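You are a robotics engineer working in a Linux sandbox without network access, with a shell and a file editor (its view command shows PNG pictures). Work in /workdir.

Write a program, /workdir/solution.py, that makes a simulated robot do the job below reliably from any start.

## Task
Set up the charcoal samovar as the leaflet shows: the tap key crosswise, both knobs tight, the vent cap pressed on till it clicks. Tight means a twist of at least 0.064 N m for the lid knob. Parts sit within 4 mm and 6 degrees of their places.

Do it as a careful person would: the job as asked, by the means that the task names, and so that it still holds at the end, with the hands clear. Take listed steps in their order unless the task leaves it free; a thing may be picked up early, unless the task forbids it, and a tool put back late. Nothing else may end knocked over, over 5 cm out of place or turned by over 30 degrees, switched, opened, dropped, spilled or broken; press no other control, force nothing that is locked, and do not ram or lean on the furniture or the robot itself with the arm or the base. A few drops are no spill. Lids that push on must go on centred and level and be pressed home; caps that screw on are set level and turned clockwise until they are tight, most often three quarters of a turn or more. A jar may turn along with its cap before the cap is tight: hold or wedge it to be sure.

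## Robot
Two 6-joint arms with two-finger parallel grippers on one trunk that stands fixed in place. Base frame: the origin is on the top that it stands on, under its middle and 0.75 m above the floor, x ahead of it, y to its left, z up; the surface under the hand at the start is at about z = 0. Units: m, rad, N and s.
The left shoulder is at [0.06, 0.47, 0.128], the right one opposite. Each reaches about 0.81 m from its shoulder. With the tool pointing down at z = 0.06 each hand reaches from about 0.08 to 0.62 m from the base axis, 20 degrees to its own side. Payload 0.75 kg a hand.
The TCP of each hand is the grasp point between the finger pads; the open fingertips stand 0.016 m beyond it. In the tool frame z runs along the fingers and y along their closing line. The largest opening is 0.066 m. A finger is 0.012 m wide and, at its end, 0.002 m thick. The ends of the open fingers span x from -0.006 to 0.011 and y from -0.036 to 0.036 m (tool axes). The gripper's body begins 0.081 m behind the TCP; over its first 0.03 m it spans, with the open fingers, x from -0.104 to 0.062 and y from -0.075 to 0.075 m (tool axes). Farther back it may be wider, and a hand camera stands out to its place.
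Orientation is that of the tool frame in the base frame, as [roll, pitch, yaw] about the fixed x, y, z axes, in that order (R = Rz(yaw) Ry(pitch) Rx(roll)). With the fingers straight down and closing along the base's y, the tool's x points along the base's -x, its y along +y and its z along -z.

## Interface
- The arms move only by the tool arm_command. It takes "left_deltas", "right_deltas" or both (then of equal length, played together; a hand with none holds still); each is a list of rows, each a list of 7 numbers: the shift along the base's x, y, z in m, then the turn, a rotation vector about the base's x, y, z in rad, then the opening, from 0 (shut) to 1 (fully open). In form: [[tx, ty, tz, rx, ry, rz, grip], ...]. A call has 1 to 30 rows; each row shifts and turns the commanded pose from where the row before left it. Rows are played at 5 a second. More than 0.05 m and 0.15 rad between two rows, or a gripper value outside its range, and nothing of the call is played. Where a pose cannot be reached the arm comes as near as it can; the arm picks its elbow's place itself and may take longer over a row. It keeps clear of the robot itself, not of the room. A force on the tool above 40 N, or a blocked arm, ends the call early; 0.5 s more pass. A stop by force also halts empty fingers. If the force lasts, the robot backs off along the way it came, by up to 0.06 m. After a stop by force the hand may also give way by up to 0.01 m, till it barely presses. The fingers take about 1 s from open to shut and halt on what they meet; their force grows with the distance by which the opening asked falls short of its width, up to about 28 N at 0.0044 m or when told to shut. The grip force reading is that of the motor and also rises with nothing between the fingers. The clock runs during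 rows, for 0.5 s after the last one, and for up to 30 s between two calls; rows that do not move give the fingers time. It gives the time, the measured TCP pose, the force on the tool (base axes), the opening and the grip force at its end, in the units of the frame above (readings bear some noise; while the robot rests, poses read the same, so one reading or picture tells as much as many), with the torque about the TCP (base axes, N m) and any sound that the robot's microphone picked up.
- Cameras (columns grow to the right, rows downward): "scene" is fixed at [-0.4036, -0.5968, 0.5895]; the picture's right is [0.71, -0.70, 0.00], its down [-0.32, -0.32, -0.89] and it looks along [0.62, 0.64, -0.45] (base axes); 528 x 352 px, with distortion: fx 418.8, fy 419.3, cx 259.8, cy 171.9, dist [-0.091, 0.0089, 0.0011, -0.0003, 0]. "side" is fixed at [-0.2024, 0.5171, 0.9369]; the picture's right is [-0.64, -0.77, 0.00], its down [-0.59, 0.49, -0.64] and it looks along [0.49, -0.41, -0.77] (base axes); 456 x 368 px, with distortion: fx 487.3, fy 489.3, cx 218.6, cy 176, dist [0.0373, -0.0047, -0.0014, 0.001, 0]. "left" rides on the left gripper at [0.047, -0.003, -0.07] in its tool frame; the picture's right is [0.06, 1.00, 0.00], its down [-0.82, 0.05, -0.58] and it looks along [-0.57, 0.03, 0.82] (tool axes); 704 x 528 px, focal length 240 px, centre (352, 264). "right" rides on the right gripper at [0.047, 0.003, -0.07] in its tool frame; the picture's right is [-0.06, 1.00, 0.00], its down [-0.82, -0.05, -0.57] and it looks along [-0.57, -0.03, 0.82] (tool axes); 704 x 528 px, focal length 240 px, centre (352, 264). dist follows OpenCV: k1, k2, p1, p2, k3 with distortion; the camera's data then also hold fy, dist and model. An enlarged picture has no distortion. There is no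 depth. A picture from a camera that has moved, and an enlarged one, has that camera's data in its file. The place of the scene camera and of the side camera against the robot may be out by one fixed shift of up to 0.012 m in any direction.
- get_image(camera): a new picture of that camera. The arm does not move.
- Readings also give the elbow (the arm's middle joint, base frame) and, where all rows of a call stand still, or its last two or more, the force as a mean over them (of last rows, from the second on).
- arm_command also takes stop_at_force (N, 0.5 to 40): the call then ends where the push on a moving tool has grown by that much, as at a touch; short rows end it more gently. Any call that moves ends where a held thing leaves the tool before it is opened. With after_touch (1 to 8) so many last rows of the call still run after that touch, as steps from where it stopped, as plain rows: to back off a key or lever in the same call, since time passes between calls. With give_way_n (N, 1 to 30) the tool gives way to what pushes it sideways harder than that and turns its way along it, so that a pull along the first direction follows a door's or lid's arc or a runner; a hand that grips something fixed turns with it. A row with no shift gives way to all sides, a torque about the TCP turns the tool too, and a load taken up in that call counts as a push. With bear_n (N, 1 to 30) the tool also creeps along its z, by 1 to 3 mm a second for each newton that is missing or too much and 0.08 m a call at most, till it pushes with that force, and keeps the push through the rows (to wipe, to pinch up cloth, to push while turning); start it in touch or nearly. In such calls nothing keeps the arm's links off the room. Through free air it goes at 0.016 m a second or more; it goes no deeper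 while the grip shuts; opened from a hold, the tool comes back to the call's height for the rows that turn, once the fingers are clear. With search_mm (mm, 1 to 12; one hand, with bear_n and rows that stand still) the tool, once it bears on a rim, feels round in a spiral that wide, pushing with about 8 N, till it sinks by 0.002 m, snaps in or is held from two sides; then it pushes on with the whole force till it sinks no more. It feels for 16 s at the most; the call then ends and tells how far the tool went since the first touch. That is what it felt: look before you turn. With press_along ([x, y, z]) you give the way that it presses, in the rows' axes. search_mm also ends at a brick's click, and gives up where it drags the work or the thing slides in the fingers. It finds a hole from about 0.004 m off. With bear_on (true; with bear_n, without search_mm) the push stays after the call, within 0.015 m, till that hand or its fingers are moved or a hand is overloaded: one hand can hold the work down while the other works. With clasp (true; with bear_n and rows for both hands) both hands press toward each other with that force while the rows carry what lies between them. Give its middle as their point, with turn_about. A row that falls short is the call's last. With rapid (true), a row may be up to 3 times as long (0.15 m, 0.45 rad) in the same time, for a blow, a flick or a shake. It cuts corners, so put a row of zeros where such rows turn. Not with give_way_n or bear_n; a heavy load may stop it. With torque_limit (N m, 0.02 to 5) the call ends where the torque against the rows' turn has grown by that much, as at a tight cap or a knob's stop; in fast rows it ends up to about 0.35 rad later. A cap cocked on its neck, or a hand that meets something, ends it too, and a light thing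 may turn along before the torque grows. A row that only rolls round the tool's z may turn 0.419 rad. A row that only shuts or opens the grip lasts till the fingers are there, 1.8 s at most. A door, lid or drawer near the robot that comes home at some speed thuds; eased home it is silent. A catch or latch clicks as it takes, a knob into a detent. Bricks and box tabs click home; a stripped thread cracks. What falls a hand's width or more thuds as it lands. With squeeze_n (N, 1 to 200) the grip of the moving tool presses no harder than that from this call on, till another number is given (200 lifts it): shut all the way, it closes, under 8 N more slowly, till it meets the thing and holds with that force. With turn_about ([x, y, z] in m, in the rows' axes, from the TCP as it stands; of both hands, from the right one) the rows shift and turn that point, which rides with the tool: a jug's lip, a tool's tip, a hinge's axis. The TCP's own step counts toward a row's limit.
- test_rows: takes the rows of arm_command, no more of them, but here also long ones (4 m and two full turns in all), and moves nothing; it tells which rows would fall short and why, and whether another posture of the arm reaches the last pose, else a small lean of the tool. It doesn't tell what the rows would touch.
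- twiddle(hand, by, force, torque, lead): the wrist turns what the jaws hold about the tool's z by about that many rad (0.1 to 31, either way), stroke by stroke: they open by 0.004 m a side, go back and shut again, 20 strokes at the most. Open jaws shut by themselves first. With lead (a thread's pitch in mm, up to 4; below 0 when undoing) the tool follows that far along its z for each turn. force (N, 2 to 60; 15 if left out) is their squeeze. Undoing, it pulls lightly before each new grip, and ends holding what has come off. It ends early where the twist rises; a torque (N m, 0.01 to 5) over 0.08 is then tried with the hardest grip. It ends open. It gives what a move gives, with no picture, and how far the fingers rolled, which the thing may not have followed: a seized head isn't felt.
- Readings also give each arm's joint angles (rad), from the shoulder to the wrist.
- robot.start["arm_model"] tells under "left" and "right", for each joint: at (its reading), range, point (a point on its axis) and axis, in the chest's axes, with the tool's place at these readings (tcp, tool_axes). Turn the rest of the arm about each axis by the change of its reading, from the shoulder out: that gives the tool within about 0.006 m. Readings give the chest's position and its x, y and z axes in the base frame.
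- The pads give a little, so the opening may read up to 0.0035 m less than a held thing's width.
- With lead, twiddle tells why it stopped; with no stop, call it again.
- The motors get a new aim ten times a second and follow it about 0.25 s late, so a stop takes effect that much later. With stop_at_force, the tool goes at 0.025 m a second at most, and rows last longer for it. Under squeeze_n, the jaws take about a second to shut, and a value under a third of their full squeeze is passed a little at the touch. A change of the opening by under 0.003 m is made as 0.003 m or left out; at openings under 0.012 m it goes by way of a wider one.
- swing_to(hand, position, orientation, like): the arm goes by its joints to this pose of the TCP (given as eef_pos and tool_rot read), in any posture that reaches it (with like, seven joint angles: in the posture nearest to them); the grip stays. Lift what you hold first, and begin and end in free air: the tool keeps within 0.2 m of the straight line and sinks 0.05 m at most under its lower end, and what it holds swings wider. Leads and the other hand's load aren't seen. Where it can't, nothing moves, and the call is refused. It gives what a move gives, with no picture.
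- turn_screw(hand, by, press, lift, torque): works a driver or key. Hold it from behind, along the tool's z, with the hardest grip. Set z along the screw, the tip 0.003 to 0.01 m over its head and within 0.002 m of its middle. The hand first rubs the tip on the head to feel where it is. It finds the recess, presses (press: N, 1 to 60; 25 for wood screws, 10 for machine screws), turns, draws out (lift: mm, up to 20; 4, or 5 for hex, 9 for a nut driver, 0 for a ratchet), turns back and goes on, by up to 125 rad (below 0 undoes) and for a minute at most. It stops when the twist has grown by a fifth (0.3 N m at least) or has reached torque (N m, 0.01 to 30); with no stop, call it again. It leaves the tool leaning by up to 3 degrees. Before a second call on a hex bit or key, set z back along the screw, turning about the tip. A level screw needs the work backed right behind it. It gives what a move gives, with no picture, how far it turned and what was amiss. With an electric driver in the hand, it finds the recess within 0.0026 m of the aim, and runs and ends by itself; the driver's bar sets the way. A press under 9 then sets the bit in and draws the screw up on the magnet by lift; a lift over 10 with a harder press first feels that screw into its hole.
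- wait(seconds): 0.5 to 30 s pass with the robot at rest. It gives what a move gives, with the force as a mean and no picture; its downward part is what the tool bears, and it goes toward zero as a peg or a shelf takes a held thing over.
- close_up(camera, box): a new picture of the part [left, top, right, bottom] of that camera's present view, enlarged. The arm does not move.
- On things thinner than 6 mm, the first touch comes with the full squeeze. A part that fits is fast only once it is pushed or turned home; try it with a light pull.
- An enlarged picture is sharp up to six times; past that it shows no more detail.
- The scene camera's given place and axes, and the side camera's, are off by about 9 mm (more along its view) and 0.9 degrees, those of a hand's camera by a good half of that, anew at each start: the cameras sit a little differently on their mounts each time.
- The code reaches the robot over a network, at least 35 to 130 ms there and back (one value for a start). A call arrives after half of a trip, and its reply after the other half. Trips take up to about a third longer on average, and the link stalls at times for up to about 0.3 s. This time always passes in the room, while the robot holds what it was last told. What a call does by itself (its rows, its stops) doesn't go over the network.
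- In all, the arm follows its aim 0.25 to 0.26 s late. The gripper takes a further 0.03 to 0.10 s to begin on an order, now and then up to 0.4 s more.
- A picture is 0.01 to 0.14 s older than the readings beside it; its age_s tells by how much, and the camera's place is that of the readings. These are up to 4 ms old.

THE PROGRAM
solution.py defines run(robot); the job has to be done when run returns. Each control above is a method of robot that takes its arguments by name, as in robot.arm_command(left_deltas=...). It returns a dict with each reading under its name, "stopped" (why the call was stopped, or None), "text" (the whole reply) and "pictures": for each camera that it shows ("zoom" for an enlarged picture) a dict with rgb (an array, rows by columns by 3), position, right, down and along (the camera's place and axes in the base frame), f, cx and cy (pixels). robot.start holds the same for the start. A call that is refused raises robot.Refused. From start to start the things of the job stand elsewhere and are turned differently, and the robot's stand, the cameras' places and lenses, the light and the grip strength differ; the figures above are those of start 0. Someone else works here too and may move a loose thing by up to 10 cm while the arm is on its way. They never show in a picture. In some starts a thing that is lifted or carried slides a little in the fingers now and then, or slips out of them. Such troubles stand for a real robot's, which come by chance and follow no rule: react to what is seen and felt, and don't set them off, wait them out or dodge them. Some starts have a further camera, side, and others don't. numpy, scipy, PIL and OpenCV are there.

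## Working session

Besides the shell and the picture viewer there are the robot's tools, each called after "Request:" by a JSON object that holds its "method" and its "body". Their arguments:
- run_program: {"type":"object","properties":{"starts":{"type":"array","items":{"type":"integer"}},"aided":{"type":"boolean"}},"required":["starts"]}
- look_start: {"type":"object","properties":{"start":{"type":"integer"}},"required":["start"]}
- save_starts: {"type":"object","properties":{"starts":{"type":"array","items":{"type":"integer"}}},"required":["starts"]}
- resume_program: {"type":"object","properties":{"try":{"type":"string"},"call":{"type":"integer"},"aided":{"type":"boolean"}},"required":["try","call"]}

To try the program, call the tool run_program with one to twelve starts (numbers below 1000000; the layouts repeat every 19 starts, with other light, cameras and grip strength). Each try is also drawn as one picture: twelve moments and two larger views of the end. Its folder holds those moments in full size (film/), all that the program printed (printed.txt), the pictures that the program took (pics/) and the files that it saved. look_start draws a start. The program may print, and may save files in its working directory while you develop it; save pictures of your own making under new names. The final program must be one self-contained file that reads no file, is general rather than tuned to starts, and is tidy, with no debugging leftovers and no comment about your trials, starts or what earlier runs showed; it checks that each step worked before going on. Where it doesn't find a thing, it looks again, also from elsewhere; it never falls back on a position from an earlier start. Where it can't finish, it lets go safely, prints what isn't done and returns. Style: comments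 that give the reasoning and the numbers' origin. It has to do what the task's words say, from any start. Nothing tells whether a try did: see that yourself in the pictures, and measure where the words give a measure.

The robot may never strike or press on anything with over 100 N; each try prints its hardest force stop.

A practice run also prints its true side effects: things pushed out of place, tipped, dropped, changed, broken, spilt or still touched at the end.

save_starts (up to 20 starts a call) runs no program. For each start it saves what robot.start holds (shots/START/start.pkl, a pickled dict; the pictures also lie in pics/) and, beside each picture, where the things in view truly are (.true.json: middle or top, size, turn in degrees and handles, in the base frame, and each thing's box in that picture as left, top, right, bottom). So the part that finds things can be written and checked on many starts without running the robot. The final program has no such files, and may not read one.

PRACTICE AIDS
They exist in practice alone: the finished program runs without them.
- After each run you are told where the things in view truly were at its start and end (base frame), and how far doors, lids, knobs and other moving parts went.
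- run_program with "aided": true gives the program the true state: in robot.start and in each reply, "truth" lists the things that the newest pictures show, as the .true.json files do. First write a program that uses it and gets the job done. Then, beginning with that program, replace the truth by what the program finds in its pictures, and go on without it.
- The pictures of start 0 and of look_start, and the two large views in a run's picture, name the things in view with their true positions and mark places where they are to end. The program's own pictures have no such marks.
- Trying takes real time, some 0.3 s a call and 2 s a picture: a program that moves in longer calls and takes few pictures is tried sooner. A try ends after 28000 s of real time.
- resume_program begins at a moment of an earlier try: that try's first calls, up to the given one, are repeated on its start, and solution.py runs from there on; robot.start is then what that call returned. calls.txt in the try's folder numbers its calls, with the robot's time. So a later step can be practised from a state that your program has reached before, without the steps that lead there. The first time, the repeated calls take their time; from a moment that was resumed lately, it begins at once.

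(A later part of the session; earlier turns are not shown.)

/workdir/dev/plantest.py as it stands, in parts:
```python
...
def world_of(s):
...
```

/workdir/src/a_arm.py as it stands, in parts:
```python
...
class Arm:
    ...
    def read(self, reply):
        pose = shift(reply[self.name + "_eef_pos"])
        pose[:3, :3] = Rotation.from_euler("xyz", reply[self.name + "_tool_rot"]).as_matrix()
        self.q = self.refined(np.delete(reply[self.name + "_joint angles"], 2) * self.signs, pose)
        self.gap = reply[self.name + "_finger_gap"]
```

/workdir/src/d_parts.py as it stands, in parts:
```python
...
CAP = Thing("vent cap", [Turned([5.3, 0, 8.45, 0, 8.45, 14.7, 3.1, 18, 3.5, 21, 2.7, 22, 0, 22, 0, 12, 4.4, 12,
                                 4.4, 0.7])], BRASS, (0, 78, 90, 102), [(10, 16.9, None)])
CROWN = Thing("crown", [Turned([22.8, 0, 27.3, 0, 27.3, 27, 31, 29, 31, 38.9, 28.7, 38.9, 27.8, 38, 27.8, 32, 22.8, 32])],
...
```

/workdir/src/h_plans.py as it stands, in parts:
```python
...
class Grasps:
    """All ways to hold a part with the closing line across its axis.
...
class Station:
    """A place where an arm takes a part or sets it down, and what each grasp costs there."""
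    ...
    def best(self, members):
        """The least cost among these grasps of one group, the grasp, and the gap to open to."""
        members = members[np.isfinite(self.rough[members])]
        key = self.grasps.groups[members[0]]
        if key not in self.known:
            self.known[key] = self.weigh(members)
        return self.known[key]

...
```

```bash
cd /workdir; cat src/j_job.py src/g_eyes.py
```

```text
# ---------------------------------------------------------------- the job

KNOBS = [KNOB.at(np.eye(4), "first knob"), KNOB.at(np.eye(4), "second knob")]
LID_TOP = 0.011

# Where each part rests when it is merely set down. A knob then stands 3.5 mm over the lid.
SEATS = {
    KEY.name: Seat(SAMOVAR.name, (-SOCKET, 0, 0.093), 0.024),
    LID.name: Seat(SAMOVAR.name, (0, 0, 0.179), 0.047),
    KNOBS[0].name: Seat(LID.name, (0, -STUD, LID_TOP + 0.0035), 0.007),
    KNOBS[1].name: Seat(LID.name, (0, STUD, LID_TOP + 0.0035), 0.007),
    CAP.name: Seat(LID.name, (-VENT, 0, LID_TOP + 0.0015), 0.0075),
    CROWN.name: Seat(SAMOVAR.name, (0, 0, 0.208), 0.026),
    POT.name: Seat(CROWN.name, (0, 0, 0.032), 0.007),
    POT_LID.name: Seat(POT.name, (0, 0, 0.0683), 0.0067)}


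class Job:
    """The leaflet's steps, each checked by sight before the next begins."""

    # Well within the 4 mm and 6 degrees that are asked for, and well over what the pictures can be off.
    SHIFT, HEIGHT, TILT, TURN = 2.8 * MM, 3.4 * MM, 3.5 * DEG, 2.5 * DEG

    def __init__(self, body, world):
        self.body, self.world = body, world
        self.eyes = Eyes(body, world)
        self.hands = Hands(body, world, self.eyes)
        self.found = {}  # where each part lay at first
        self.steps = [
            ("find the parts", self.begin, None),
            ("put the tap key in crosswise", self.install, KEY.name),
            ("put the ring lid on", self.install, LID.name),
            ("screw the first knob tight", self.tighten, KNOBS[0].name),
            ("set the ring lid straight", self.install, LID.name),  # it turns a little with each knob
            ("screw the second knob tight", self.tighten, KNOBS[1].name),
            ("set the ring lid straight again", self.install, LID.name),
            ("press the vent cap on", self.click, CAP.name),
            ("see that the ring lid is still straight", self.close, LID.name),
            ("put the crown on", self.install, CROWN.name),
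            ("put the teapot on", self.install, POT.name),
            ("put the teapot's lid on", self.cover, POT_LID.name),
            ("see that the tap key is still crosswise", self.install, KEY.name)]

    def begin(self, _):
        self.eyes.take_stock([LID, CROWN, POT, POT_LID, KEY, *KNOBS, CAP])
        things = self.world.things
        for knob, found in zip(KNOBS, sorted([things[knob.name] for knob in KNOBS], key=lambda knob: knob.middle[1])):
            things[knob.name] = knob.at(found.pose)  # each goes on the stud at its own side
        self.found = {name: thing.pose for name, thing in things.items()}

    def miss(self, name):
        """The pose of a part as seen from its seat; None if it isn't thereabouts."""
        world, seat = self.world, SEATS[name]
        part = world.things[name]
        if part.rough or np.linalg.norm(part.pose[:3, 3] - seat.pose(world)[:3, 3]) > 0.03:
            return None
        guesses = [part.at(part.pose @ T) for T in about(2, np.arange(0, part.symmetry, 15) * DEG)]
        seen, merit = self.eyes.locate(guesses, seat.base, self.eyes.look_round(part, (40, 25, 25)), spin=True)
        if merit < SURE:
            return None
        world.things[name] = seen
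        if seat.base == LID.name:
            # A stud under a part is hidden, but the part shows how far the lid has turned:
            # it can't stand upright within 10 mm of the stud unless it is on it.
            lid = world.things[LID.name]
            place = apply(inv(lid.pose), seen.pose[:3, 3])
            angle = wrap(np.arctan2(place[1], place[0]) - np.arctan2(seat.offset[1], seat.offset[0]))
            if abs(angle) * STUD < 0.0095 and tilt_of(seen.pose) < self.TILT:
                log(' lid turned', angle / DEG)
                world.things[LID.name] = lid.at(lid.pose @ about(2, angle))
        miss = inv(seat.pose(world)) @ seen.pose
        log('check', name, miss[:3, 3] * 1e3, tilt_of(miss) / DEG, 0 if part.round else yaw_of(miss) / DEG)
        return miss

    def flaw(self, name):
        """How far a part is turned from right in its seat; None if it isn't seated."""
        miss, part = self.miss(name), self.world.things[name]
        if miss is None:
            self.eyes.find(name)
        elif (np.hypot(*miss[:2, 3]) < self.SHIFT and miss[2, 3] < self.HEIGHT
              and tilt_of(miss) < min(self.TILT, self.SHIFT / part.radius)):
            return 0 if part.round else wrap(yaw_of(miss) * 360 / part.symmetry) * part.symmetry / 360
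        return None

    def bring(self, name, seat):
        """Carry a part to a seat, or to a spot on the board if it needs another grasp for that."""
        world, part = self.world, self.world.things[name]
        move, final = plan(world, part, seat.pose(world), seat.rise)
        log(name, move.arm.name, final, move.cost, 'lean', np.arccos(-move.grasp[2, 2]) / DEG, np.array(move.gaps) * 1e3)
        self.hands.carry(part, move, seat if final else self.rest(move.goal))

    def rest(self, pose):
        return Seat(BOARD.name, (inv(self.world.things[BOARD.name].pose) @ pose)[:3, 3], 0)

    def install(self, name):
        """See to it that a part is in its seat and the right way round."""
        for _ in range(6):
            turned = self.flaw(name)
            if turned is None:
                self.bring(name, SEATS[name])
            elif abs(turned) > self.TURN:
                self.hands.swivel(self.world.things[name], -turned)
            else:
                return
        raise Trouble(f"the {name} doesn't stay in its place")

    def fasten(self, name, height):
        """From now on the part is one with the lid."""
        things = self.world.things
        lid = things[LID.name]
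        things[LID.name] = lid.joined(things.pop(name).at(lid.pose @ shift(*SEATS[name].offset[:2], height)))

    def tighten(self, name):
        self.install(name)
        self.hands.screw(self.world.things[name])
        miss = self.miss(name)
        if miss is None or miss[2, 3] > -0.002:
            raise Trouble(f"the {name} has stopped short of the lid")
        self.fasten(name, LID_TOP)

    def click(self, name):
        self.install(name)
        if not self.body.clicked:
            self.hands.press(self.world.things[name])
        self.fasten(name, LID_TOP + 0.001)

    def close(self, name):
        """From now on the lid is one with the samovar: with its knobs it is the better landmark from above."""
        self.install(name)
        things = self.world.things
        things[SAMOVAR.name] = things[SAMOVAR.name].joined(things.pop(name))

    def cover(self, name):
        """Put the teapot's lid on. If the teapot has turned meanwhile, the lid comes off again to free its neck."""
        self.install(name)
        turned = self.flaw(POT.name)
        if turned is None or abs(turned) > self.TURN + 1.5 * DEG:
            self.bring(name, self.rest(self.found[name]))
            raise Trouble("the teapot has shifted")

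    def attempt(self, step, name):
        """Do a step; after a mishap, look at things afresh and begin it again. Tells if it got done."""
        for tries in range(6):
            try:
                if tries and name:
                    self.hands.let_go()
                    self.eyes.review()
                    base, things = SEATS[name].base, self.world.things
                    if base in SEATS and things[name].middle[2] < things[base].middle[2]:
                        self.install(base)
                step(name)
                return True
            except (Trouble, self.body.robot.Refused) as trouble:
                print("Mishap:", trouble)
        return False

    def work(self, first=0):
        for k, (what, step, name) in list(enumerate(self.steps))[first:]:
            if not self.attempt(step, name):
                print("Not done:", "; ".join(what for what, _, _ in self.steps[k:]))
                with contextlib.suppress(Trouble, self.body.robot.Refused):
                    self.hands.let_go()
                break
            print("Done:", what)
            save(self.body, self.world, f's{k + 1}', found=self.found)
        for arm in self.body.arms:
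            with contextlib.suppress(Trouble, self.body.robot.Refused):
                self.eyes.park(arm)


def run(robot):
    body = Body(Counting(robot))
    Job(body, World(body.arms)).work()


# ---------------------------------------------------------------- looking

def framed(things):
    """Points round these things, with a margin, for a close-up to show."""
    points = np.vstack([apply(thing.pose, thing.skin(thing.radius / 3)) for thing in things])
    out = points - points.mean(0)
    return points + 0.3 * out + 0.008 * unit(out)


class Eyes:
    """Takes pictures with the hand cameras and keeps the world up to date."""

    # Postures of the left arm (the right one's are their mirror images) that show every spot of the
    # table at least four times and bend each joint enough to tell its error from the others'.
    SURVEY = np.array([
        [-1.57, 0.25, 1.09, 0.71, 1.72, -1.29], [-0.73, 0.16, 1.23, -0.75, 1.77, -1.32],
        [-0.85, 0.27, 0.91, 0.42, 1.94, -1.88], [-1.13, -0.68, 1.70, -0.20, 1.65, -1.78],
        [0.05, -0.25, 1.41, -0.29, 1.98, -1.64], [0.16, -0.65, 2.52, -0.94, 1.53, -1.24],
        [-1.40, -0.75, 2.22, 0.09, 1.69, -0.17], [-1.67, -0.01, 1.52, 0.09, 1.97, 0.28],
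        [-1.69, 0.02, 1.80, 0.14, 1.56, 1.77], [-1.50, 0.19, 1.18, 0.71, 1.61, 1.62],
        [-1.48, -0.74, 1.88, 0.46, 1.79, 1.35], [-0.01, 0.06, 1.30, -0.84, 1.97, 1.40],
        [0.17, -0.44, 2.39, -0.90, 1.81, 1.79], [-0.13, -0.72, 2.60, -0.88, 0.92, 1.73]])
    REST = np.array([-0.3, -0.7, 1.85, 0, 1.75, 0])  # folded up beside its foot, out of the way

    def __init__(self, body, world):
        self.body, self.world = body, world

    def go(self, arm, q):
        self.body.follow(arm, self.world.route(arm, q))

    def park(self, arm):
        q = self.REST * arm.mirror
        if abs(arm.q - q).max() > 0.1:
            self.go(arm, q)

    def nearer(self, point):
        return min(self.body.arms, key=lambda arm: np.linalg.norm(arm.shoulder - point))

    def picture(self, arm, points=None):
        """The whole view of the arm's camera, or a close-up of these points."""
        if points is None:
            picture = self.body.robot.get_image(camera=arm.name)["pictures"][arm.name]
        else:
            pixels = wide_pixels(arm.tool() @ arm.mount(), points)
            low, high = pixels.min(0), pixels.max(0)
            # A sixth of the picture's width is as far as enlarging helps.
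            half = np.array([4, 3]) * np.clip(((high - low) / [8, 6]).max(), 14.75, 88)
            middle = np.clip((low + high) / 2, half, [704, 528] - half)
            picture = self.body.robot.close_up(
                camera=arm.name, box=[*map(float, middle - half), *map(float, middle + half)])["pictures"]["zoom"]
        return View(arm, self.body.other(arm), picture)

    def viewpoint(self, arm, points, rise, earlier=(), bearing=None):
        """A posture from which the arm's camera sees these points well.

        It looks down at about the angle rise, and from as far round from the earlier views as it
        can. Returns how good it is and the posture.
        """
        random, count = self.world.random, 4000
        middle = (points.min(0) + points.max(0)) / 2
        nearest = max(0.13, 2.2 * np.linalg.norm(points - middle, axis=1).max())
        away = nearest + random.uniform(0, 0.16, count)
        slope = np.clip(rise + random.normal(0, 12 * DEG, count), 0, 88 * DEG)
        ways = around(np.cos(slope), random.uniform(-np.pi, np.pi, count), np.sin(slope))
        # The fingers fill the lower half of the picture, so aim with a spot in the upper half.
        cameras = (about(2, np.arctan2(ways[:, 1], ways[:, 0])) @ about(1, -np.pi / 2 - slope)
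                   @ about(2, random.uniform(-np.pi, np.pi, count))
                   @ about(0, -random.uniform(14, 32, count) * DEG) @ about(1, random.uniform(-25, 25, count) * DEG))
        cameras[:, :3, 3] = middle + away[:, None] * ways
        tools = cameras @ inv(arm.mount())
        qs = arm.solve(tools)
        # The calibration holds best with the hand pointing down, as in the survey.
        cost = ((away - nearest) / 0.15 + abs(slope - rise) / (30 * DEG) + 0.1 * abs(qs - arm.q).sum(1)
                + 1.5 * np.maximum(0, tools[:, 2, 2] + 0.7) + arm.strain(qs))
        for view in earlier:
            cost += 2.5 * (ways @ unit(view.eye - middle)) ** 4
        order = np.argsort(cost)[:min(400, np.isfinite(cost).sum())]
        things = self.world.scene(arm.held and arm.held.name)
        other = self.body.other(arm)
        best = (np.inf, None)
        for some in np.array_split(order, 16):
            if len(some) and cost[some[0]] < best[0]:
                for k in some[self.world.clearance(arm, qs[some], held=arm.held) > 0.024]:
                    if cost[k] < best[0]:
                        blocking = things + arm_things(arm, qs[k], arm.gap)[:2] + arm_things(other, other.q, other.gap)
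                        seen = in_sight(points, cameras[k], blocking)
                        best = min(best, (cost[k] + 5 * (1 - seen.mean()), qs[k]), key=lambda pair: pair[0])
        return best

    def look(self, things, rises, arms, earlier=()):
        """Close-ups of these things from several sides."""
        views = list(earlier)
        points = np.vstack([apply(t.pose, t.skin(t.radius / 3)) for t in things])
        for rise in rises:
            (cost, q), arm = min([(self.viewpoint(arm, points, rise * DEG, views), arm) for arm in arms],
                                 key=lambda choice: choice[0][0])
            if q is not None:
                self.go(arm, q)
                views.append(self.picture(arm, framed(things)))
        return views[len(earlier):]

    def look_round(self, thing, rises):
        """Close-ups of a thing by the nearer hand, with the other out of the way."""
        arm = self.nearer(thing.middle)
        self.park(self.body.other(arm))
        return self.look([thing], rises, [arm])

    def survey(self, arms):
        views = []
        for arm in arms:
            self.park(self.body.other(arm))
            for q in self.SURVEY * arm.mirror:
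                if self.world.clearance(arm, q)[0] > 0.01:
                    self.go(arm, q)
                    views.append(self.picture(arm))
        return views

    def take_stock(self, parts):
        """Calibrate the arms, then find the leaflet, the samovar, the board and these parts."""
        world, arms = self.world, self.body.arms
        # Till something is known, stay out of the room that the job's things could take up.
        world.things = {"unknown": Thing("unknown", [
            block((140, 800), (-250, 250), (0, 255)), block((340, 800), (-600, 600), (0, 265)),
            block((-100, 800), (-350, 350), (0, 100)), block((150, 800), (-600, 600), (0, 100))])}
        views = self.survey(arms)
        self.park(arms[1])
        leaflet = leaning_board(calibrate(arms, views))
        world.things = {leaflet.name: leaflet} if leaflet else {}
        samovar = self.spot(SAMOVAR, views)
        board = BOARD.at(samovar.pose @ shift(-0.035, 0, 0))
        board = fit(board, views, [samovar, *world.blinds()], (20, 12, 6, 3, 2))
        level = shift(*board.pose[:2, 3], samovar.pose[2, 3]) @ about(2, yaw_of(board.pose))
        world.floor = level[2, 3] - 0.008
        for thing in (samovar, BOARD.at(level), STAND.at(level)):
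            world.things[thing.name] = thing
        for part in parts:
            world.things[part.name] = self.sightings(part, views)[0]
        for part in sorted(parts, key=lambda part: -world.things[part.name].middle[1]):
            self.find(part.name)

    def spot(self, samovar, views):
        """The samovar, wherever these views of the table show it. Only its brass stands higher than 0.1 m."""
        others = self.world.blinds(samovar.name)
        place = Votes(views, BRASS, others, (0, -0.4, 0.1), (0.6, 0.4, 0.26), 0.008).peaks(0.075, 1)[0]
        samovar = samovar.at(shift(*place, 0.008))
        views = clearest(samovar, views, others, 8)
        samovar = fit(samovar, views, others, (25, 18, 12, 8, 5, 3), samovar.solids[:1], (15 * MM, 1 * DEG, 1 * DEG))
        samovar = spun(samovar, views[:5], others)
        if agreement(samovar, views, others, blur=0.8 * MM).mean() < 0.35:
            raise Trouble("the samovar isn't to be seen")
        return samovar.at(levelled(samovar.pose, samovar.centre))

    def sightings(self, part, views):
        """Where the part's colour shows in these views apart from what is known; likeliest first."""
        floor = self.world.floor
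        votes = Votes(views, part.colour, self.world.blinds(part.name, STAND.name), (-0.1, -0.5, floor),
                      (0.65, 0.5, floor + 2 * part.centre[2] + 0.03), np.clip(part.radius / 12, 3 * MM, 10 * MM))
        guesses = [votes.guess(part, place, floor) for place in votes.peaks(part.radius, 5)]
        return [thing for _, thing in sorted(guesses, key=lambda guess: -guess[0])]

    def inspect(self, guess):
        """The part, exactly, if it lies about where it is guessed to."""
        world = self.world
        world.things[guess.name] = guess
        views = self.look_round(guess, (70, 45, 45))
        span = 0.012 + 0.2 * guess.radius
        ground = max(world.floor + 0.005, apply(guess.pose, guess.skin(0.005))[:, 2].min() - 0.004)
        guesses = [guess, *ways_to_lie(guess, guess.middle[:2], ground)]
        thing, merit = recognise(guesses, views, world.blinds(guess.name), (span, span, 0.007))
        log(' inspect', thing.name, thing.middle * 1e3, tilt_of(thing.pose) / DEG, merit)
        return thing if merit > SURE else None

    def locate(self, guesses, base, views, spin=False):
        """A part and how sure that is, measured against the thing (named) that it sits on or is to go on.

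        Each picture is first shifted so that it agrees on that thing, so the arms' errors drop out.
        The first guess is the likely one.
        """
        world, part = self.world, guesses[0]
        if base != BOARD.name:
            others = [*world.blinds(base, part.name), part]
            tilt = FIXED if base == SAMOVAR.name else 1 * DEG
            anchor = fit(world.things[base], views, others, (4, 3, 2, 1.2), doubt=(2 * MM, tilt, 1 * DEG))
            for view in views:
                there = fit(anchor, [view], others, (1.5, 1), doubt=(0.7 * MM, FIXED, FIXED))
                view.shift(anchor.pose @ inv(there.pose))
            log(' base', base, between(world.things[base].pose, anchor.pose) * 1e3, agreement(anchor, views, others).mean())
            if agreement(anchor, views, others).mean() < 0.37:
                keep(views, [anchor])
                raise Trouble(f"the {base} is no longer where it was")
            world.things[base] = anchor
        for some in (guesses[:1], guesses):
            seen, merit = recognise(some, views, world.blinds(part.name), (0.009, 0.009, 0.007), spin)
            if merit > 0.55:
                break
        log(' locate', part.name, between(part.pose, seen.pose) * 1e3, merit)
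        keep(views, [world.things[base], seen])
        return seen, merit

    def review(self):
        """Look at the samovar again in case it was pushed. What sits on it has gone with it."""
        world = self.world
        old = world.things[SAMOVAR.name]
        views, others = self.look_round(old, (35, 35, 35)), world.blinds(old.name)
        new = search([old], views, others, (0.03, 0.03, 0))[0]
        new = fit(new, views, others, (8, 5, 3, 2, 1.2), doubt=(10 * MM, FIXED, 15 * DEG))
        log('review', between(old.pose, new.pose) * 1e3, agreement(new, views, others).mean())
        keep(views, [new])
        if agreement(new, views, others).mean() < 0.33:
            new = self.spot(old, self.survey(self.body.arms))
        for thing in list(world.things.values()):
            if thing is old or (thing.grips and thing.middle[2] > world.floor + 0.1):
                world.things[thing.name] = thing.at(new.pose @ inv(old.pose) @ thing.pose)

    def find(self, name):
        """Look closely at a part; if it isn't where it was, look for it everywhere."""
        world = self.world
        last = world.things[name]
        thing = self.inspect(last)
        for _ in range(2):
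            if not thing:
                guesses = self.sightings(last, self.survey(self.body.arms))
                thing = next(filter(None, map(self.inspect, guesses[:3])), None)
        if not thing:
            raise Trouble(f"the {name} isn't to be seen")
        world.things[name] = thing
        return thing
```

```bash
cd /workdir; cat src/e_vision.py
```

```text
# ---------------------------------------------------------------- pictures

class View:
    """A picture from a hand's camera, with the joint angles that it was taken at."""

    def __init__(self, arm, other, picture):
        self.arm, self.rgb = arm, picture["rgb"]
        self.focal, self.centre = picture["f"], np.array([picture["cx"], picture["cy"]]) - 0.5
        stated = np.eye(4)
        stated[:3] = np.transpose([picture[key] for key in ("right", "down", "along", "position")])
        self.q = arm.refined(arm.q, stated, Arm.CAMERA[arm.name])
        self.postures = [(arm, self.q, arm.gap), (other, other.q, other.gap)]
        self.smooth = cv2.GaussianBlur(self.rgb, (0, 0), 0.8)
        self.place()

    def place(self):
        self.pose = self.arm.tool(self.q) @ self.arm.mount()
        self.eye = self.pose[:3, 3]
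        self.arms = [thing for posture in self.postures for thing in arm_things(*posture)]

    def shift(self, T):
        """Correct the camera's pose by this motion."""
        self.pose = T @ self.pose
        self.eye = self.pose[:3, 3]

    def project(self, points):
        """Pixels, and pixels to a metre there."""
        local = (points - self.eye) @ self.pose[:3, :3]
        scale = self.focal / np.maximum(local[..., 2], 1e-3)
        return self.centre + local[..., :2] * scale[..., None], scale

    def shows(self, pixels, border=3):
        return ((pixels > border) & (pixels < np.array(self.rgb.shape[1::-1]) - 1 - border)).all(-1)

    def sees(self, points, things):
        """Which points are in the picture and not behind a thing or an arm?"""
        seen = self.shows(self.project(points)[0])
        for thing, margin in [(t, -0.3 * MM) for t in things] + [(t, 1.5 * MM) for t in self.arms]:
            if seen.any():
                seen[seen] = ~thing.hides(points[seen], self.eye, margin)
        return seen

    def tint(self, colour):
        """How well each pixel has this colour, 0 to 1. Ratios of channels don't change with shade."""
        red, green, blue = np.moveaxis(np.log(self.smooth + np.float32(8)) - self.arm.cast, 2, 0)
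        if colour == BRASS:  # green over blue is 0.5 to 1 on brass, 0.3 on the board
            margin = np.minimum(green - blue - 0.42, 0.75 - red + green)
        elif colour == RED:  # red over green is 1 and more on the teapot, 0.4 on the board
            margin = np.minimum(red - green - 0.62, 0.3 - green + blue)
        else:
            margin = np.minimum(0.19 - np.hypot(red - green, green - blue), 0.5 * (np.log(115) - green))
        return np.clip(0.5 + margin / 0.16, 0, 1).astype(np.float32)

    def cover(self, things):
        """A picture that is 0 where these things or the arms are, and 1 elsewhere."""
        free = np.ones(self.rgb.shape[:2], np.uint8)
        for thing in [*things, *self.arms]:
            for piece in [piece for solid in thing.solids for piece in solid.pieces()]:
                pixels, scale = self.project(apply(thing.pose, piece))
                ahead = scale < self.focal / 0.004
                if ahead.sum() > 2:
                    cv2.fillConvexPoly(free, cv2.convexHull(pixels[ahead].clip(-2e4, 2e4).astype(np.int32)), 0)
        return cv2.erode(free, np.ones((3, 3)), iterations=int(self.focal / 120)).astype(np.float32)


def wide_pixels(camera, points):
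    """Where points lie in the whole picture of a hand camera with this pose (or these poses)."""
    local = (points - camera[..., None, :3, 3]) @ camera[..., :3, :3]
    return [352, 264] + 240 * local[..., :2] / np.maximum(local[..., 2:], 1e-3)


def in_sight(points, camera, things):
    """Which of the points would a hand camera with this pose see past these things?"""
    seen = (abs(wide_pixels(camera, points) - [352, 264]) < [340, 250]).all(1)
    for thing in things:
        if seen.any():
            seen[seen] = ~thing.hides(points[seen], camera[:3, 3], 0)
    return seen


def sample(image, pixels):
    """The image's values at an array of pixels (rows, columns, 2)."""
    return cv2.remap(image, pixels.astype(np.float32), None, cv2.INTER_LINEAR, borderMode=cv2.BORDER_REPLICATE)


def matches(views):
    """Rays to the same feature from two views: both views' numbers and both rays, as arrays."""
    sift, features = cv2.SIFT_create(1200, contrastThreshold=0.03), []
    for view in views:
        keys, codes = sift.detectAndCompute(cv2.cvtColor(view.rgb, cv2.COLOR_RGB2GRAY), None)
        pixels = cv2.KeyPoint_convert(keys) - 0.25  # SIFT's doubled first octave shifts them by this
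        features.append((np.c_[(pixels - view.centre) / view.focal, np.ones(len(keys))],
                         np.sqrt(codes / codes.sum(1, keepdims=True))))
    found = []
    for i, j in itertools.combinations(range(len(views)), 2):
        likeness = features[i][1] @ features[j][1].T
        each, best = np.arange(len(likeness)), likeness.argmax(1)
        first = likeness[each, best]
        good = first >= likeness.max(0)[best]
        likeness[each, best] = 0
        good &= 1 - first < 0.6 * (1 - likeness.max(1))  # Lowe's ratio test, squared
        a, b = features[i][0][good], features[j][0][best[good]]
        stays = np.linalg.norm(a - b, axis=1) < 0.015  # the hand's own fingers
        found.append(np.c_[np.tile([i, j], (len(a), 1)), a, b][~stays])
    found = np.vstack(found)
    return found[:, 0].astype(int), found[:, 1].astype(int), found[:, 2:5], found[:, 5:]


def calibrate(arms, views):
    """Find the joints' zeros and the cameras' mounts at which matched rays meet.

    The motors' readings are off by degrees, but by the same in every posture. Returns the
    points where the rays met.
    """
    i, j, a, b = matches(views)
    owner, q = np.array([arms.index(v.arm) for v in views]), np.array([v.q for v in views])
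    # How far each error is expected to go, from the data sheet. It settles what rays can't show.
    expected = np.tile([1.5 * DEG, 0.5 * DEG, 0.5 * DEG] + [4 * DEG] * 3 + [5 * MM] * 3 + [0.4 * DEG] * 3
                       + [1 * MM] * 3 + [0.2 * DEG] * 2, 2)

    def rays(errors):
        poses = np.zeros((len(views), 4, 4))
        for k, (arm, own) in enumerate(zip(arms, errors.reshape(2, -1))):
            poses[owner == k] = arm.tool(q[owner == k], own) @ arm.mount(own)
        R, eye = poses[:, :3, :3], poses[:, :3, 3]
        u, v = np.einsum("nij,nj->ni", R[i], a), np.einsum("nij,nj->ni", R[j], b)
        across = np.cross(eye[i] - eye[j], v), np.cross(eye[i] - eye[j], u)
        slope = [np.einsum("nij,ni->nj", R[k][:, :, :2], c) for k, c in zip((i, j), across)]
        miss = views[0].focal * (u * across[0]).sum(1) / np.linalg.norm(np.hstack(slope), axis=1)
        return miss, eye[i], unit(u), eye[j], unit(v)

    errors = np.concatenate([arm.errors for arm in arms])
    for scale in (20, 10, 5, 3, 2, 1, 1, 0.6, 0.6, 0.4, 0.4, 0.4, 0.4):
        miss = rays(errors)[0]
        J = np.transpose([rays(errors + step)[0] - miss for step in np.eye(len(errors)) * 1e-6]) / 1e-6
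        # Neighbouring matches share their errors, so each counts as a tenth of a measurement.
        weight = 0.1 / (scale ** 2 + miss ** 2) * (abs(miss) < 5 * scale)
        errors = errors - np.linalg.solve(J.T * weight @ J + np.diag(expected ** -2.0),
                                          J.T @ (weight * miss) + errors / expected ** 2)
    for arm, own in zip(arms, errors.reshape(2, -1)):
        arm.errors = own
        # The fingers, low in every picture, are grey: they tell the camera's colour cast.
        grey = np.log(np.median([v.smooth[400:460, 150:200] for v in views if v.arm is arm], (0, 1, 2)) + 8)
        arm.cast = grey - grey.mean()
    for view in views:
        view.place()
    miss, p, u, r, v = rays(errors)
    normal = np.cross(u, v)
    square = (normal ** 2).sum(1) + 1e-12
    reach = (np.cross(r - p, v) * normal).sum(1) / square
    good = (abs(miss) < 0.7) & (square > np.sin(8 * DEG) ** 2) & (reach > 0)
    return (p + reach[:, None] * u)[good]


# ---------------------------------------------------------------- fitting a shape to its edges

FIXED = 1e-5  # as a doubt: this stays as it is
SURE = 0.48  # a part's mean agreement is 0.55 to 0.85 where it is, and under 0.4 on anything else


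def clearest(thing, views, others, count):
    """Those views that show the thing largest and most whole."""
    points = apply(thing.pose, thing.skin(thing.radius / 2))
    return sorted(views, key=lambda v: -v.sees(points, others).mean() * v.project(thing.middle)[1])[:count]


def outline(thing, view, others, spacing, solids=None):
    """Points and directions of those edges of the thing that the view should show."""
    eye = apply(inv(thing.pose), view.eye)
    points, ways = map(np.vstack, zip(*[solid.edges(eye, spacing) for solid in solids or thing.solids]))
    points, ways = apply(thing.pose, points), ways @ thing.pose[:3, :3].T
    seen = view.sees(points, [thing, *others])
    return points[seen], ways[seen]


def edge_clues(thing, view, others, reach, solids=None):
    """Search across each edge of the thing that the view should show for edges in the picture.

    Returns, for each point on an edge, how a shift and turn of the thing moves it across the
    edge, and the offsets (both in metres at the thing) and strengths of the picture's edges.
    """
    points, ways = outline(thing, view, others, np.clip(thing.radius / 22, 1 * MM, 4 * MM), solids)
    if not len(points):
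        return np.zeros((0, 6)), np.zeros((0, 4)), np.zeros((0, 4)), 1.0
    across = unit(np.cross(points - view.eye, ways))
    pixels = view.project(points)[0]
    along = unit(view.project(points + 1e-4 * ways)[0] - pixels)
    normal = along[:, ::-1] * [1, -1]
    scale = ((view.project(points + 1e-4 * across)[0] - pixels) * normal).sum(1) / 1e-4
    half = int(np.clip(reach * np.median(abs(scale)), 3, 40)) + 2
    steps = np.arange(-half, half + 1.0)
    line = pixels[:, None] + steps[:, None] * normal[:, None]
    colour = sum(sample(view.smooth, line + k * along[:, None]).astype(np.float32) for k in (-1.5, 0, 1.5)) / 3
    contrast = np.linalg.norm(colour[:, 2:] - colour[:, :-2], axis=2) / (colour[:, 1:-1].mean(2) + 40)
    left, middle, right = contrast[:, :-2], contrast[:, 1:-1], contrast[:, 2:]
    peak = (middle > left) & (middle >= right) & view.shows(line[:, 2:-2], 0)
    offset = steps[2:-2] + 0.5 * (left - right) / np.minimum(left - 2 * middle + right, -1e-6)
    # The grain gives contrasts of up to 0.03; from 0.2 on an edge is as sure as it gets.
    strength = np.where(peak, np.clip((middle - 0.03) / 0.17, 0, 1) ** 0.5, 0)
    best = np.argsort(-strength * np.exp(-(steps[2:-2] / half) ** 2), 1)[:, :4]
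    return (np.c_[across, np.cross(points - thing.middle, across)],
            np.take_along_axis(offset, best, 1) / scale[:, None], np.take_along_axis(strength, best, 1),
            1 / np.median(abs(scale)))


def agreement(thing, views, others, solids=None, blur=0.4 * MM):
    """For each point on the thing's edges, 0 to 1: do the pictures have an edge there?"""
    result = [np.zeros(3)]  # a thing that is hardly seen is not confirmed
    for view in views:
        _, offset, strength, pixel = edge_clues(thing, view, others, 2 * blur, solids)
        result.append((strength * np.exp(-0.5 * (offset / max(blur, 0.7 * pixel)) ** 2)).max(1))
    return np.concatenate(result)


def fit(thing, views, others=(), reaches=(4, 2, 1), solids=None, doubt=(10 * MM, 15 * DEG, 15 * DEG)):
    """The thing, moved so that its edges lie on the pictures'.

    reaches: how far to search, round by round (mm). doubt: how unsure its place, tilt and yaw are.
    """
    first = thing
    prior = np.repeat(doubt, (3, 2, 1)) ** -2.0
    for reach in np.array(reaches) * MM:
        clues = [edge_clues(thing, view, others, reach, solids) for view in views]
        J, offset, strength = (np.vstack([clue[k] for clue in clues]) for k in range(3))
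        pixel = np.concatenate([np.full(len(clue[0]), clue[3]) for clue in clues])
        gone = between(first.pose @ shift(first.centre), thing.pose @ shift(thing.centre))
        step = np.zeros(6)
        for share in (0.6, 0.5, 0.4, 0.35, 0.3, 0.25, 0.25, 0.25):
            blur = np.maximum(share * reach, 0.6 * pixel)
            miss = offset - (J @ step)[:, None]
            belief = strength * np.exp(-0.5 * (miss / blur[:, None]) ** 2)
            belief /= (belief.sum(1, keepdims=True) + 0.2) * blur[:, None] ** 2 * 10
            step += np.linalg.solve(J.T * belief.sum(1) @ J + np.diag(prior),
                                    J.T @ (belief * miss).sum(1) - prior * (gone + step))
        thing = thing.at(moved(thing.pose @ shift(thing.centre), step) @ shift(-thing.centre))
    return thing


def spun(thing, views, others):
    """The thing, turned about its axis to where its handles, studs and the like are seen."""
    def merit(twin, blur):
        return (agreement(twin, views, others, twin.solids[1:], blur) - 0.3).sum()

    best = max([thing.at(thing.pose @ T) for T in about(2, np.arange(0, 360, 4) * DEG)],
               key=lambda twin: merit(twin, 1.5 * MM))
    # Pairs of studs and handles look the same half a turn on; only a close fit tells which it is.
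    return max([fit(best.at(best.pose @ about(2, angle)), views, others, (3, 2, 1.5, 1)) for angle in (0, np.pi)],
               key=lambda twin: merit(twin, 0.5 * MM))


def edge_maps(view, zoom):
    """The picture, shrunk, as eight maps: is there an edge near here that runs this way?"""
    small = cv2.resize(view.rgb, None, fx=zoom, fy=zoom, interpolation=cv2.INTER_AREA).astype(np.float32)
    small = cv2.GaussianBlur(small, (0, 0), 0.5)
    x, y = (cv2.Sobel(small, -1, *order) / 4 / (small.mean(2, keepdims=True) + 40) for order in ((1, 0), (0, 1)))
    square = (x * x + y * y).sum(2) + 1e-9
    strength = np.clip((np.sqrt(square) - 0.06) / 0.2, 0, 1)
    maps = [strength * (((y * np.cos(angle) - x * np.sin(angle)) ** 2).sum(2) / square) ** 4
            for angle in np.arange(8) * np.pi / 8]
    return np.array([cv2.GaussianBlur(cv2.dilate(m.astype(np.float32), np.ones((3, 3))), (0, 0), 1) for m in maps])


def search(guesses, views, others, span):
    """Slide each guess by up to span (x, y, z) to where its edges match best; best first."""
    thing = guesses[0]
    cell = np.clip(thing.radius / 30, 0.5 * MM, 2.5 * MM)
    shifts = np.array(list(itertools.product(*[np.arange(-s, s + cell, 1.5 * cell) for s in span])))
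    scores = np.zeros((len(guesses), len(shifts)))
    for view in views:
        centre, scale = view.project(thing.middle)
        zoom = min(1, 1 / (scale * cell))
        offsets = np.rint((view.project(thing.middle + shifts)[0] - centre) * zoom).astype(int).clip(-70, 70)
        reach = abs(offsets).max() + 1
        maps = np.pad(edge_maps(view, zoom), [(0, 0), (reach, reach + 1), (reach, reach + 1)])
        windows = np.lib.stride_tricks.sliding_window_view(maps, (2 * reach + 1,) * 2, (1, 2))
        for score, guess in zip(scores, guesses):
            points, ways = outline(guess, view, others, 5 * cell)
            pixels = view.project(points)[0]
            along = view.project(points + 1e-4 * ways)[0] - pixels
            way = np.rint(np.arctan2(along[:, 1], along[:, 0]) * 8 / np.pi).astype(int) % 8
            column, row = ((pixels + 0.5) * zoom).astype(int).T
            total = windows[way, row, column].sum(0) / (len(way) + 5)
            score += total[offsets[:, 1] + reach, offsets[:, 0] + reach]
    return [guesses[k].at(shift(shifts[scores[k].argmax()]) @ guesses[k].pose) for k in np.argsort(-scores.max(1))]


def ways_to_lie(thing, place, floor):
    """The thing on the floor at this place (x, y), in each way that it may have come to rest."""
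    skin, guesses = thing.skin(thing.radius / 6), []
    for tilt in thing.tilts:
        count = 36 if abs(np.sin(tilt)) > 0.5 or not (thing.round or tilt) else 8 if abs(np.sin(tilt)) > 0.1 else 1
        for yaw in np.arange(count) * 2 * np.pi / count:
            T = about(2, yaw) @ about(1, tilt) @ shift(-thing.centre)
            guesses.append(thing.at(shift(*place, floor - apply(T, skin)[:, 2].min()) @ T))
    return guesses


def recognise(guesses, views, others, span, spin=True):
    """The best fit that one of the guesses leads to, and how well the pictures agree with it."""
    best, merit = guesses[0], 0
    for guess in search(guesses, views, others, span)[:5]:
        thing = fit(guess, views, others, [*np.array([2.5, 1.6, 1]) * np.clip(guess.radius / 0.025, 1, 2.5), 1.5, 1])
        score = agreement(thing, views, others).mean()
        if score > merit:
            best, merit = thing, score
        if merit > 0.7:
            break
    if spin and len(best.solids) > 2:
        best = spun(best, views, others)
    return best, agreement(best, views, others).mean()


# ---------------------------------------------------------------- finding a part by its colour

class Votes:
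    """A grid of cells, each with the share of the views in which it has a colour."""

    def __init__(self, views, colour, others, low, high, cell):
        self.low, self.cell = np.array(low), cell
        grid = np.stack(np.meshgrid(*map(np.arange, low, high, [cell] * 3), indexing="ij"), -1)
        flat = grid.astype(np.float32).reshape(len(grid), -1, 3)
        total = 0
        for view in views:
            free = view.cover(others)
            pixels, scale = view.project(flat)
            total = total + (scale < view.focal / 0.02)[..., None] * cv2.remap(
                np.dstack([view.tint(colour) * free, free]), pixels.astype(np.float32), None, cv2.INTER_LINEAR)
        votes, seen = np.moveaxis(total.reshape(*grid.shape[:3], 2), -1, 0)
        # A cell that few views show is neither surely filled nor surely empty.
        doubt = min(0.7, 0.1 * len(views))
        self.surely = (votes / (seen + doubt)) ** 2
        self.maybe = ((votes + doubt) / (seen + doubt)) ** 2

    def cells(self, points):
        index = np.rint((points - self.low) / self.cell).astype(int).clip(0, np.array(self.surely.shape) - 1)
        return tuple(np.moveaxis(index, -1, 0))

    def peaks(self, radius, count):
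        """The middles (x, y) of the strongest patches of about this radius."""
        size = 0.4 * radius / self.cell
        flat = (cv2.GaussianBlur(self.surely.max(2).astype(np.float32), (0, 0), size)
                - 0.5 * cv2.GaussianBlur(self.maybe.max(2).astype(np.float32), (0, 0), 3 * size))
        tops = np.argwhere(flat >= cv2.dilate(flat, np.ones((int(4 * size) | 1,) * 2)))
        return self.low[:2] + self.cell * tops[np.argsort(-flat[tuple(tops.T)])[:count]]

    def guess(self, thing, place, floor):
        """How well the thing, lying at its best near this place, fills the cells, and the thing so."""
        random = np.random.default_rng(0)
        skin = random.permutation(thing.skin(thing.radius / 10))[:150]
        shell = thing.centre + random.uniform(-1, 1, (6000, 3)) * (thing.radius + 4 * self.cell)
        apart = thing.at(np.eye(4)).distance(shell)
        shell = shell[(apart > 1.5 * self.cell) & (apart < 4 * self.cell)][:150]
        steps = np.arange(-4, 5) * max(0.08 * thing.radius, self.cell)
        shifts = np.array(list(itertools.product(place[0] + steps, place[1] + steps,
                                                 floor + np.array([0, 4, 8]) * MM)))[:, None]
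        found = []
        for tilt in thing.tilts:
            for yaw in [0] if thing.round and abs(np.sin(tilt)) < 0.1 else np.arange(0, 360, 30) * DEG:
                T = about(2, yaw) @ about(1, tilt) @ shift(-thing.centre)
                T = shift(0, 0, -apply(T, skin)[:, 2].min()) @ T
                outside = apply(T, shell)
                score = (self.surely[self.cells(apply(T, skin) + shifts)].mean(1)
                         - self.maybe[self.cells(outside[outside[:, 2] > 0] + shifts)].mean(1))
                found.append((score.max(), thing.at(shift(shifts[score.argmax(), 0]) @ T, rough=True)))
        return max(found, key=lambda guess: guess[0])


def leaning_board(points):
    """The leaflet: the steep plane on which most of the points lie, as a slab down to the table."""
    points = points[(abs(points - [0.4, 0, 0.17]) < [0.4, 0.65, 0.14]).all(1)]
    random, best = np.random.default_rng(0), points[:0]
    for a, b, c in random.choice(points, (300, 3)) if len(points) else []:
        normal = unit(np.cross(b - a, c - a))
        on = points[abs((points - a) @ normal) < 3 * MM]
        if 0.01 < abs(normal[2]) < 0.7 and len(on) > len(best):
            best, facing = on, normal * np.sign(normal[2])
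    if len(best) < 40:
        return None
    across = unit(np.cross(UP, facing))
    rise, middle = np.cross(facing, across), best.mean(0)
    ends = np.percentile((best - middle) @ across, [1, 99]) + [-0.03, 0.03]  # its margins are blank
    top = np.percentile(best[:, 2], 99) + 0.025
    face = np.array([middle + end * across + (z - middle[2]) / rise[2] * rise for end in ends for z in (0, top)])
    return Thing("leaflet", [Hull(np.vstack([face, face * [1, 1, 0] - 0.07 * facing * [1, 1, 0]]) / MM)])
```

```bash
cd /workdir; cat /tmp/t5.py; tail -3 /tmp/mon.log; python3 - <<'E'
import re
p='/workdir/src/d_parts.py'; s=open(p).read()
s=s.replace("BRASS, (0, 78, 90, 102), [(10, 16.9, None)])","BRASS, (0, 78, 90, 102), [(10, 16.9, None), (13.5, 16.9, None)])")
open(p,'w').write(s)
E
cat > /tmp/t6.py <<'E'
import sys; sys.path.insert(0,'/workdir/dev')
from plantest import *
w,S=world_of(8); part=w.things['tap key']; G=Grasps(part)
print(part.pose, len(G.poses))
for arm in w.arms:
    st=Station(w,arm,G,part.pose,.035)
    ok=np.flatnonzero(np.isfinite(st.rough)); print(arm.name,len(ok))
    good=[]
    for g in np.unique(G.groups[ok]):
        m=np.flatnonzero(G.groups==g); r=st.best(m)
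        if np.isfinite(r[0]): good.append((round(r[0],1),G.widths[r[1]],round(np.arccos(-G.poses[r[1]][2,2])/DEG)))
    print(good)
E
OMP_NUM_THREADS=1 timeout 200 python3 /tmp/t6.py
```

```text
import sys; sys.path.insert(0,'/workdir/dev')
from plantest import *
for s,name in ((15,'knob0'),(8,'tap key'),(9,'vent cap')):
    w,S=world_of(s); L=S@shift(0,0,.179)
    if name!='tap key': w.things['tap key']=KEY.at(S@shift(-SOCKET,0,.093)); w.things['ring lid']=LID.at(L)
    cap=w.things[name]; G=Grasps(cap); arm=w.arms[1]
    st=Station(w,arm,G,cap.pose,.035); ok=np.flatnonzero(np.isfinite(st.rough)); 
    r=np.array([np.array([w.clearance(arm,st.qs[k,i],G.widths[i]+.008,alone=True)[0] for k in range(3)]).min() for i in ok])
    for i in ok[np.argsort(-r)[:3]]:
        T=arm.tool(st.qs[0,i]); gap=G.widths[i]+.008
        F=apply(T,np.vstack([w.FINGER_POINTS[0]+[0,gap/2,0],w.FINGER_POINTS[1]-[0,gap/2,0]])); P=apply(T,w.PALM_POINTS)
        print(s,G.widths[i],'z',T[:3,2]*100,'y',T[:3,1]*100,'floor %.1f'%(F[:,2].min()*1e3),{t.name:(round(t.distance(F).min()*1e3,1),round(t.distance(P).min()*1e3)) for t in [*w.things.values(),TRUNK] if min(t.distance(F).min(),t.distance(P).min())<.025})
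  444  0.0  1096 line_io_tools/binary_backend --uid 1000 --gid 1000 --startup-timeout 60 --env {"AWS_CA_BUNDLE": "/etc/s
 5887  0.0     0 [kworker/1:1-events]
Mem:            3984         343        3521          13         346        3640
[[ 0. -1. -1.  0.]
 [-0. -1.  1. -0.]
 [-1.  0. -0.  0.]
 [ 0.  0.  0.  1.]] 516
left 136
[]
right 207
[(np.float64(1.3), np.float64(0.036000000000000004), 90), (np.float64(1.1), np.float64(0.036000000000000004), 100), (np.float64(1.2), np.float64(0.036000000000000004), 95), (np.float64(1.6), np.float64(0.036000000000000004), 80), (np.float64(1.1), np.float64(0.036000000000000004), 105), (np.float64(1.4), np.float64(0.036000000000000004), 85), (np.float64(1.6), np.float64(0.036000000000000004), 85), (np.float64(2.1), np.float64(0.036000000000000004), 70), (np.float64(1.1), np.float64(0.036000000000000004), 105), (np.float64(1.2), np.float64(0.036000000000000004), 95), (np.float64(1.3), np.float64(0.036000000000000004), 90), (np.float64(1.8), np.float64(0.036000000000000004), 75), (np.float64(1.1), np.float64(0.036000000000000004), 100)]
```

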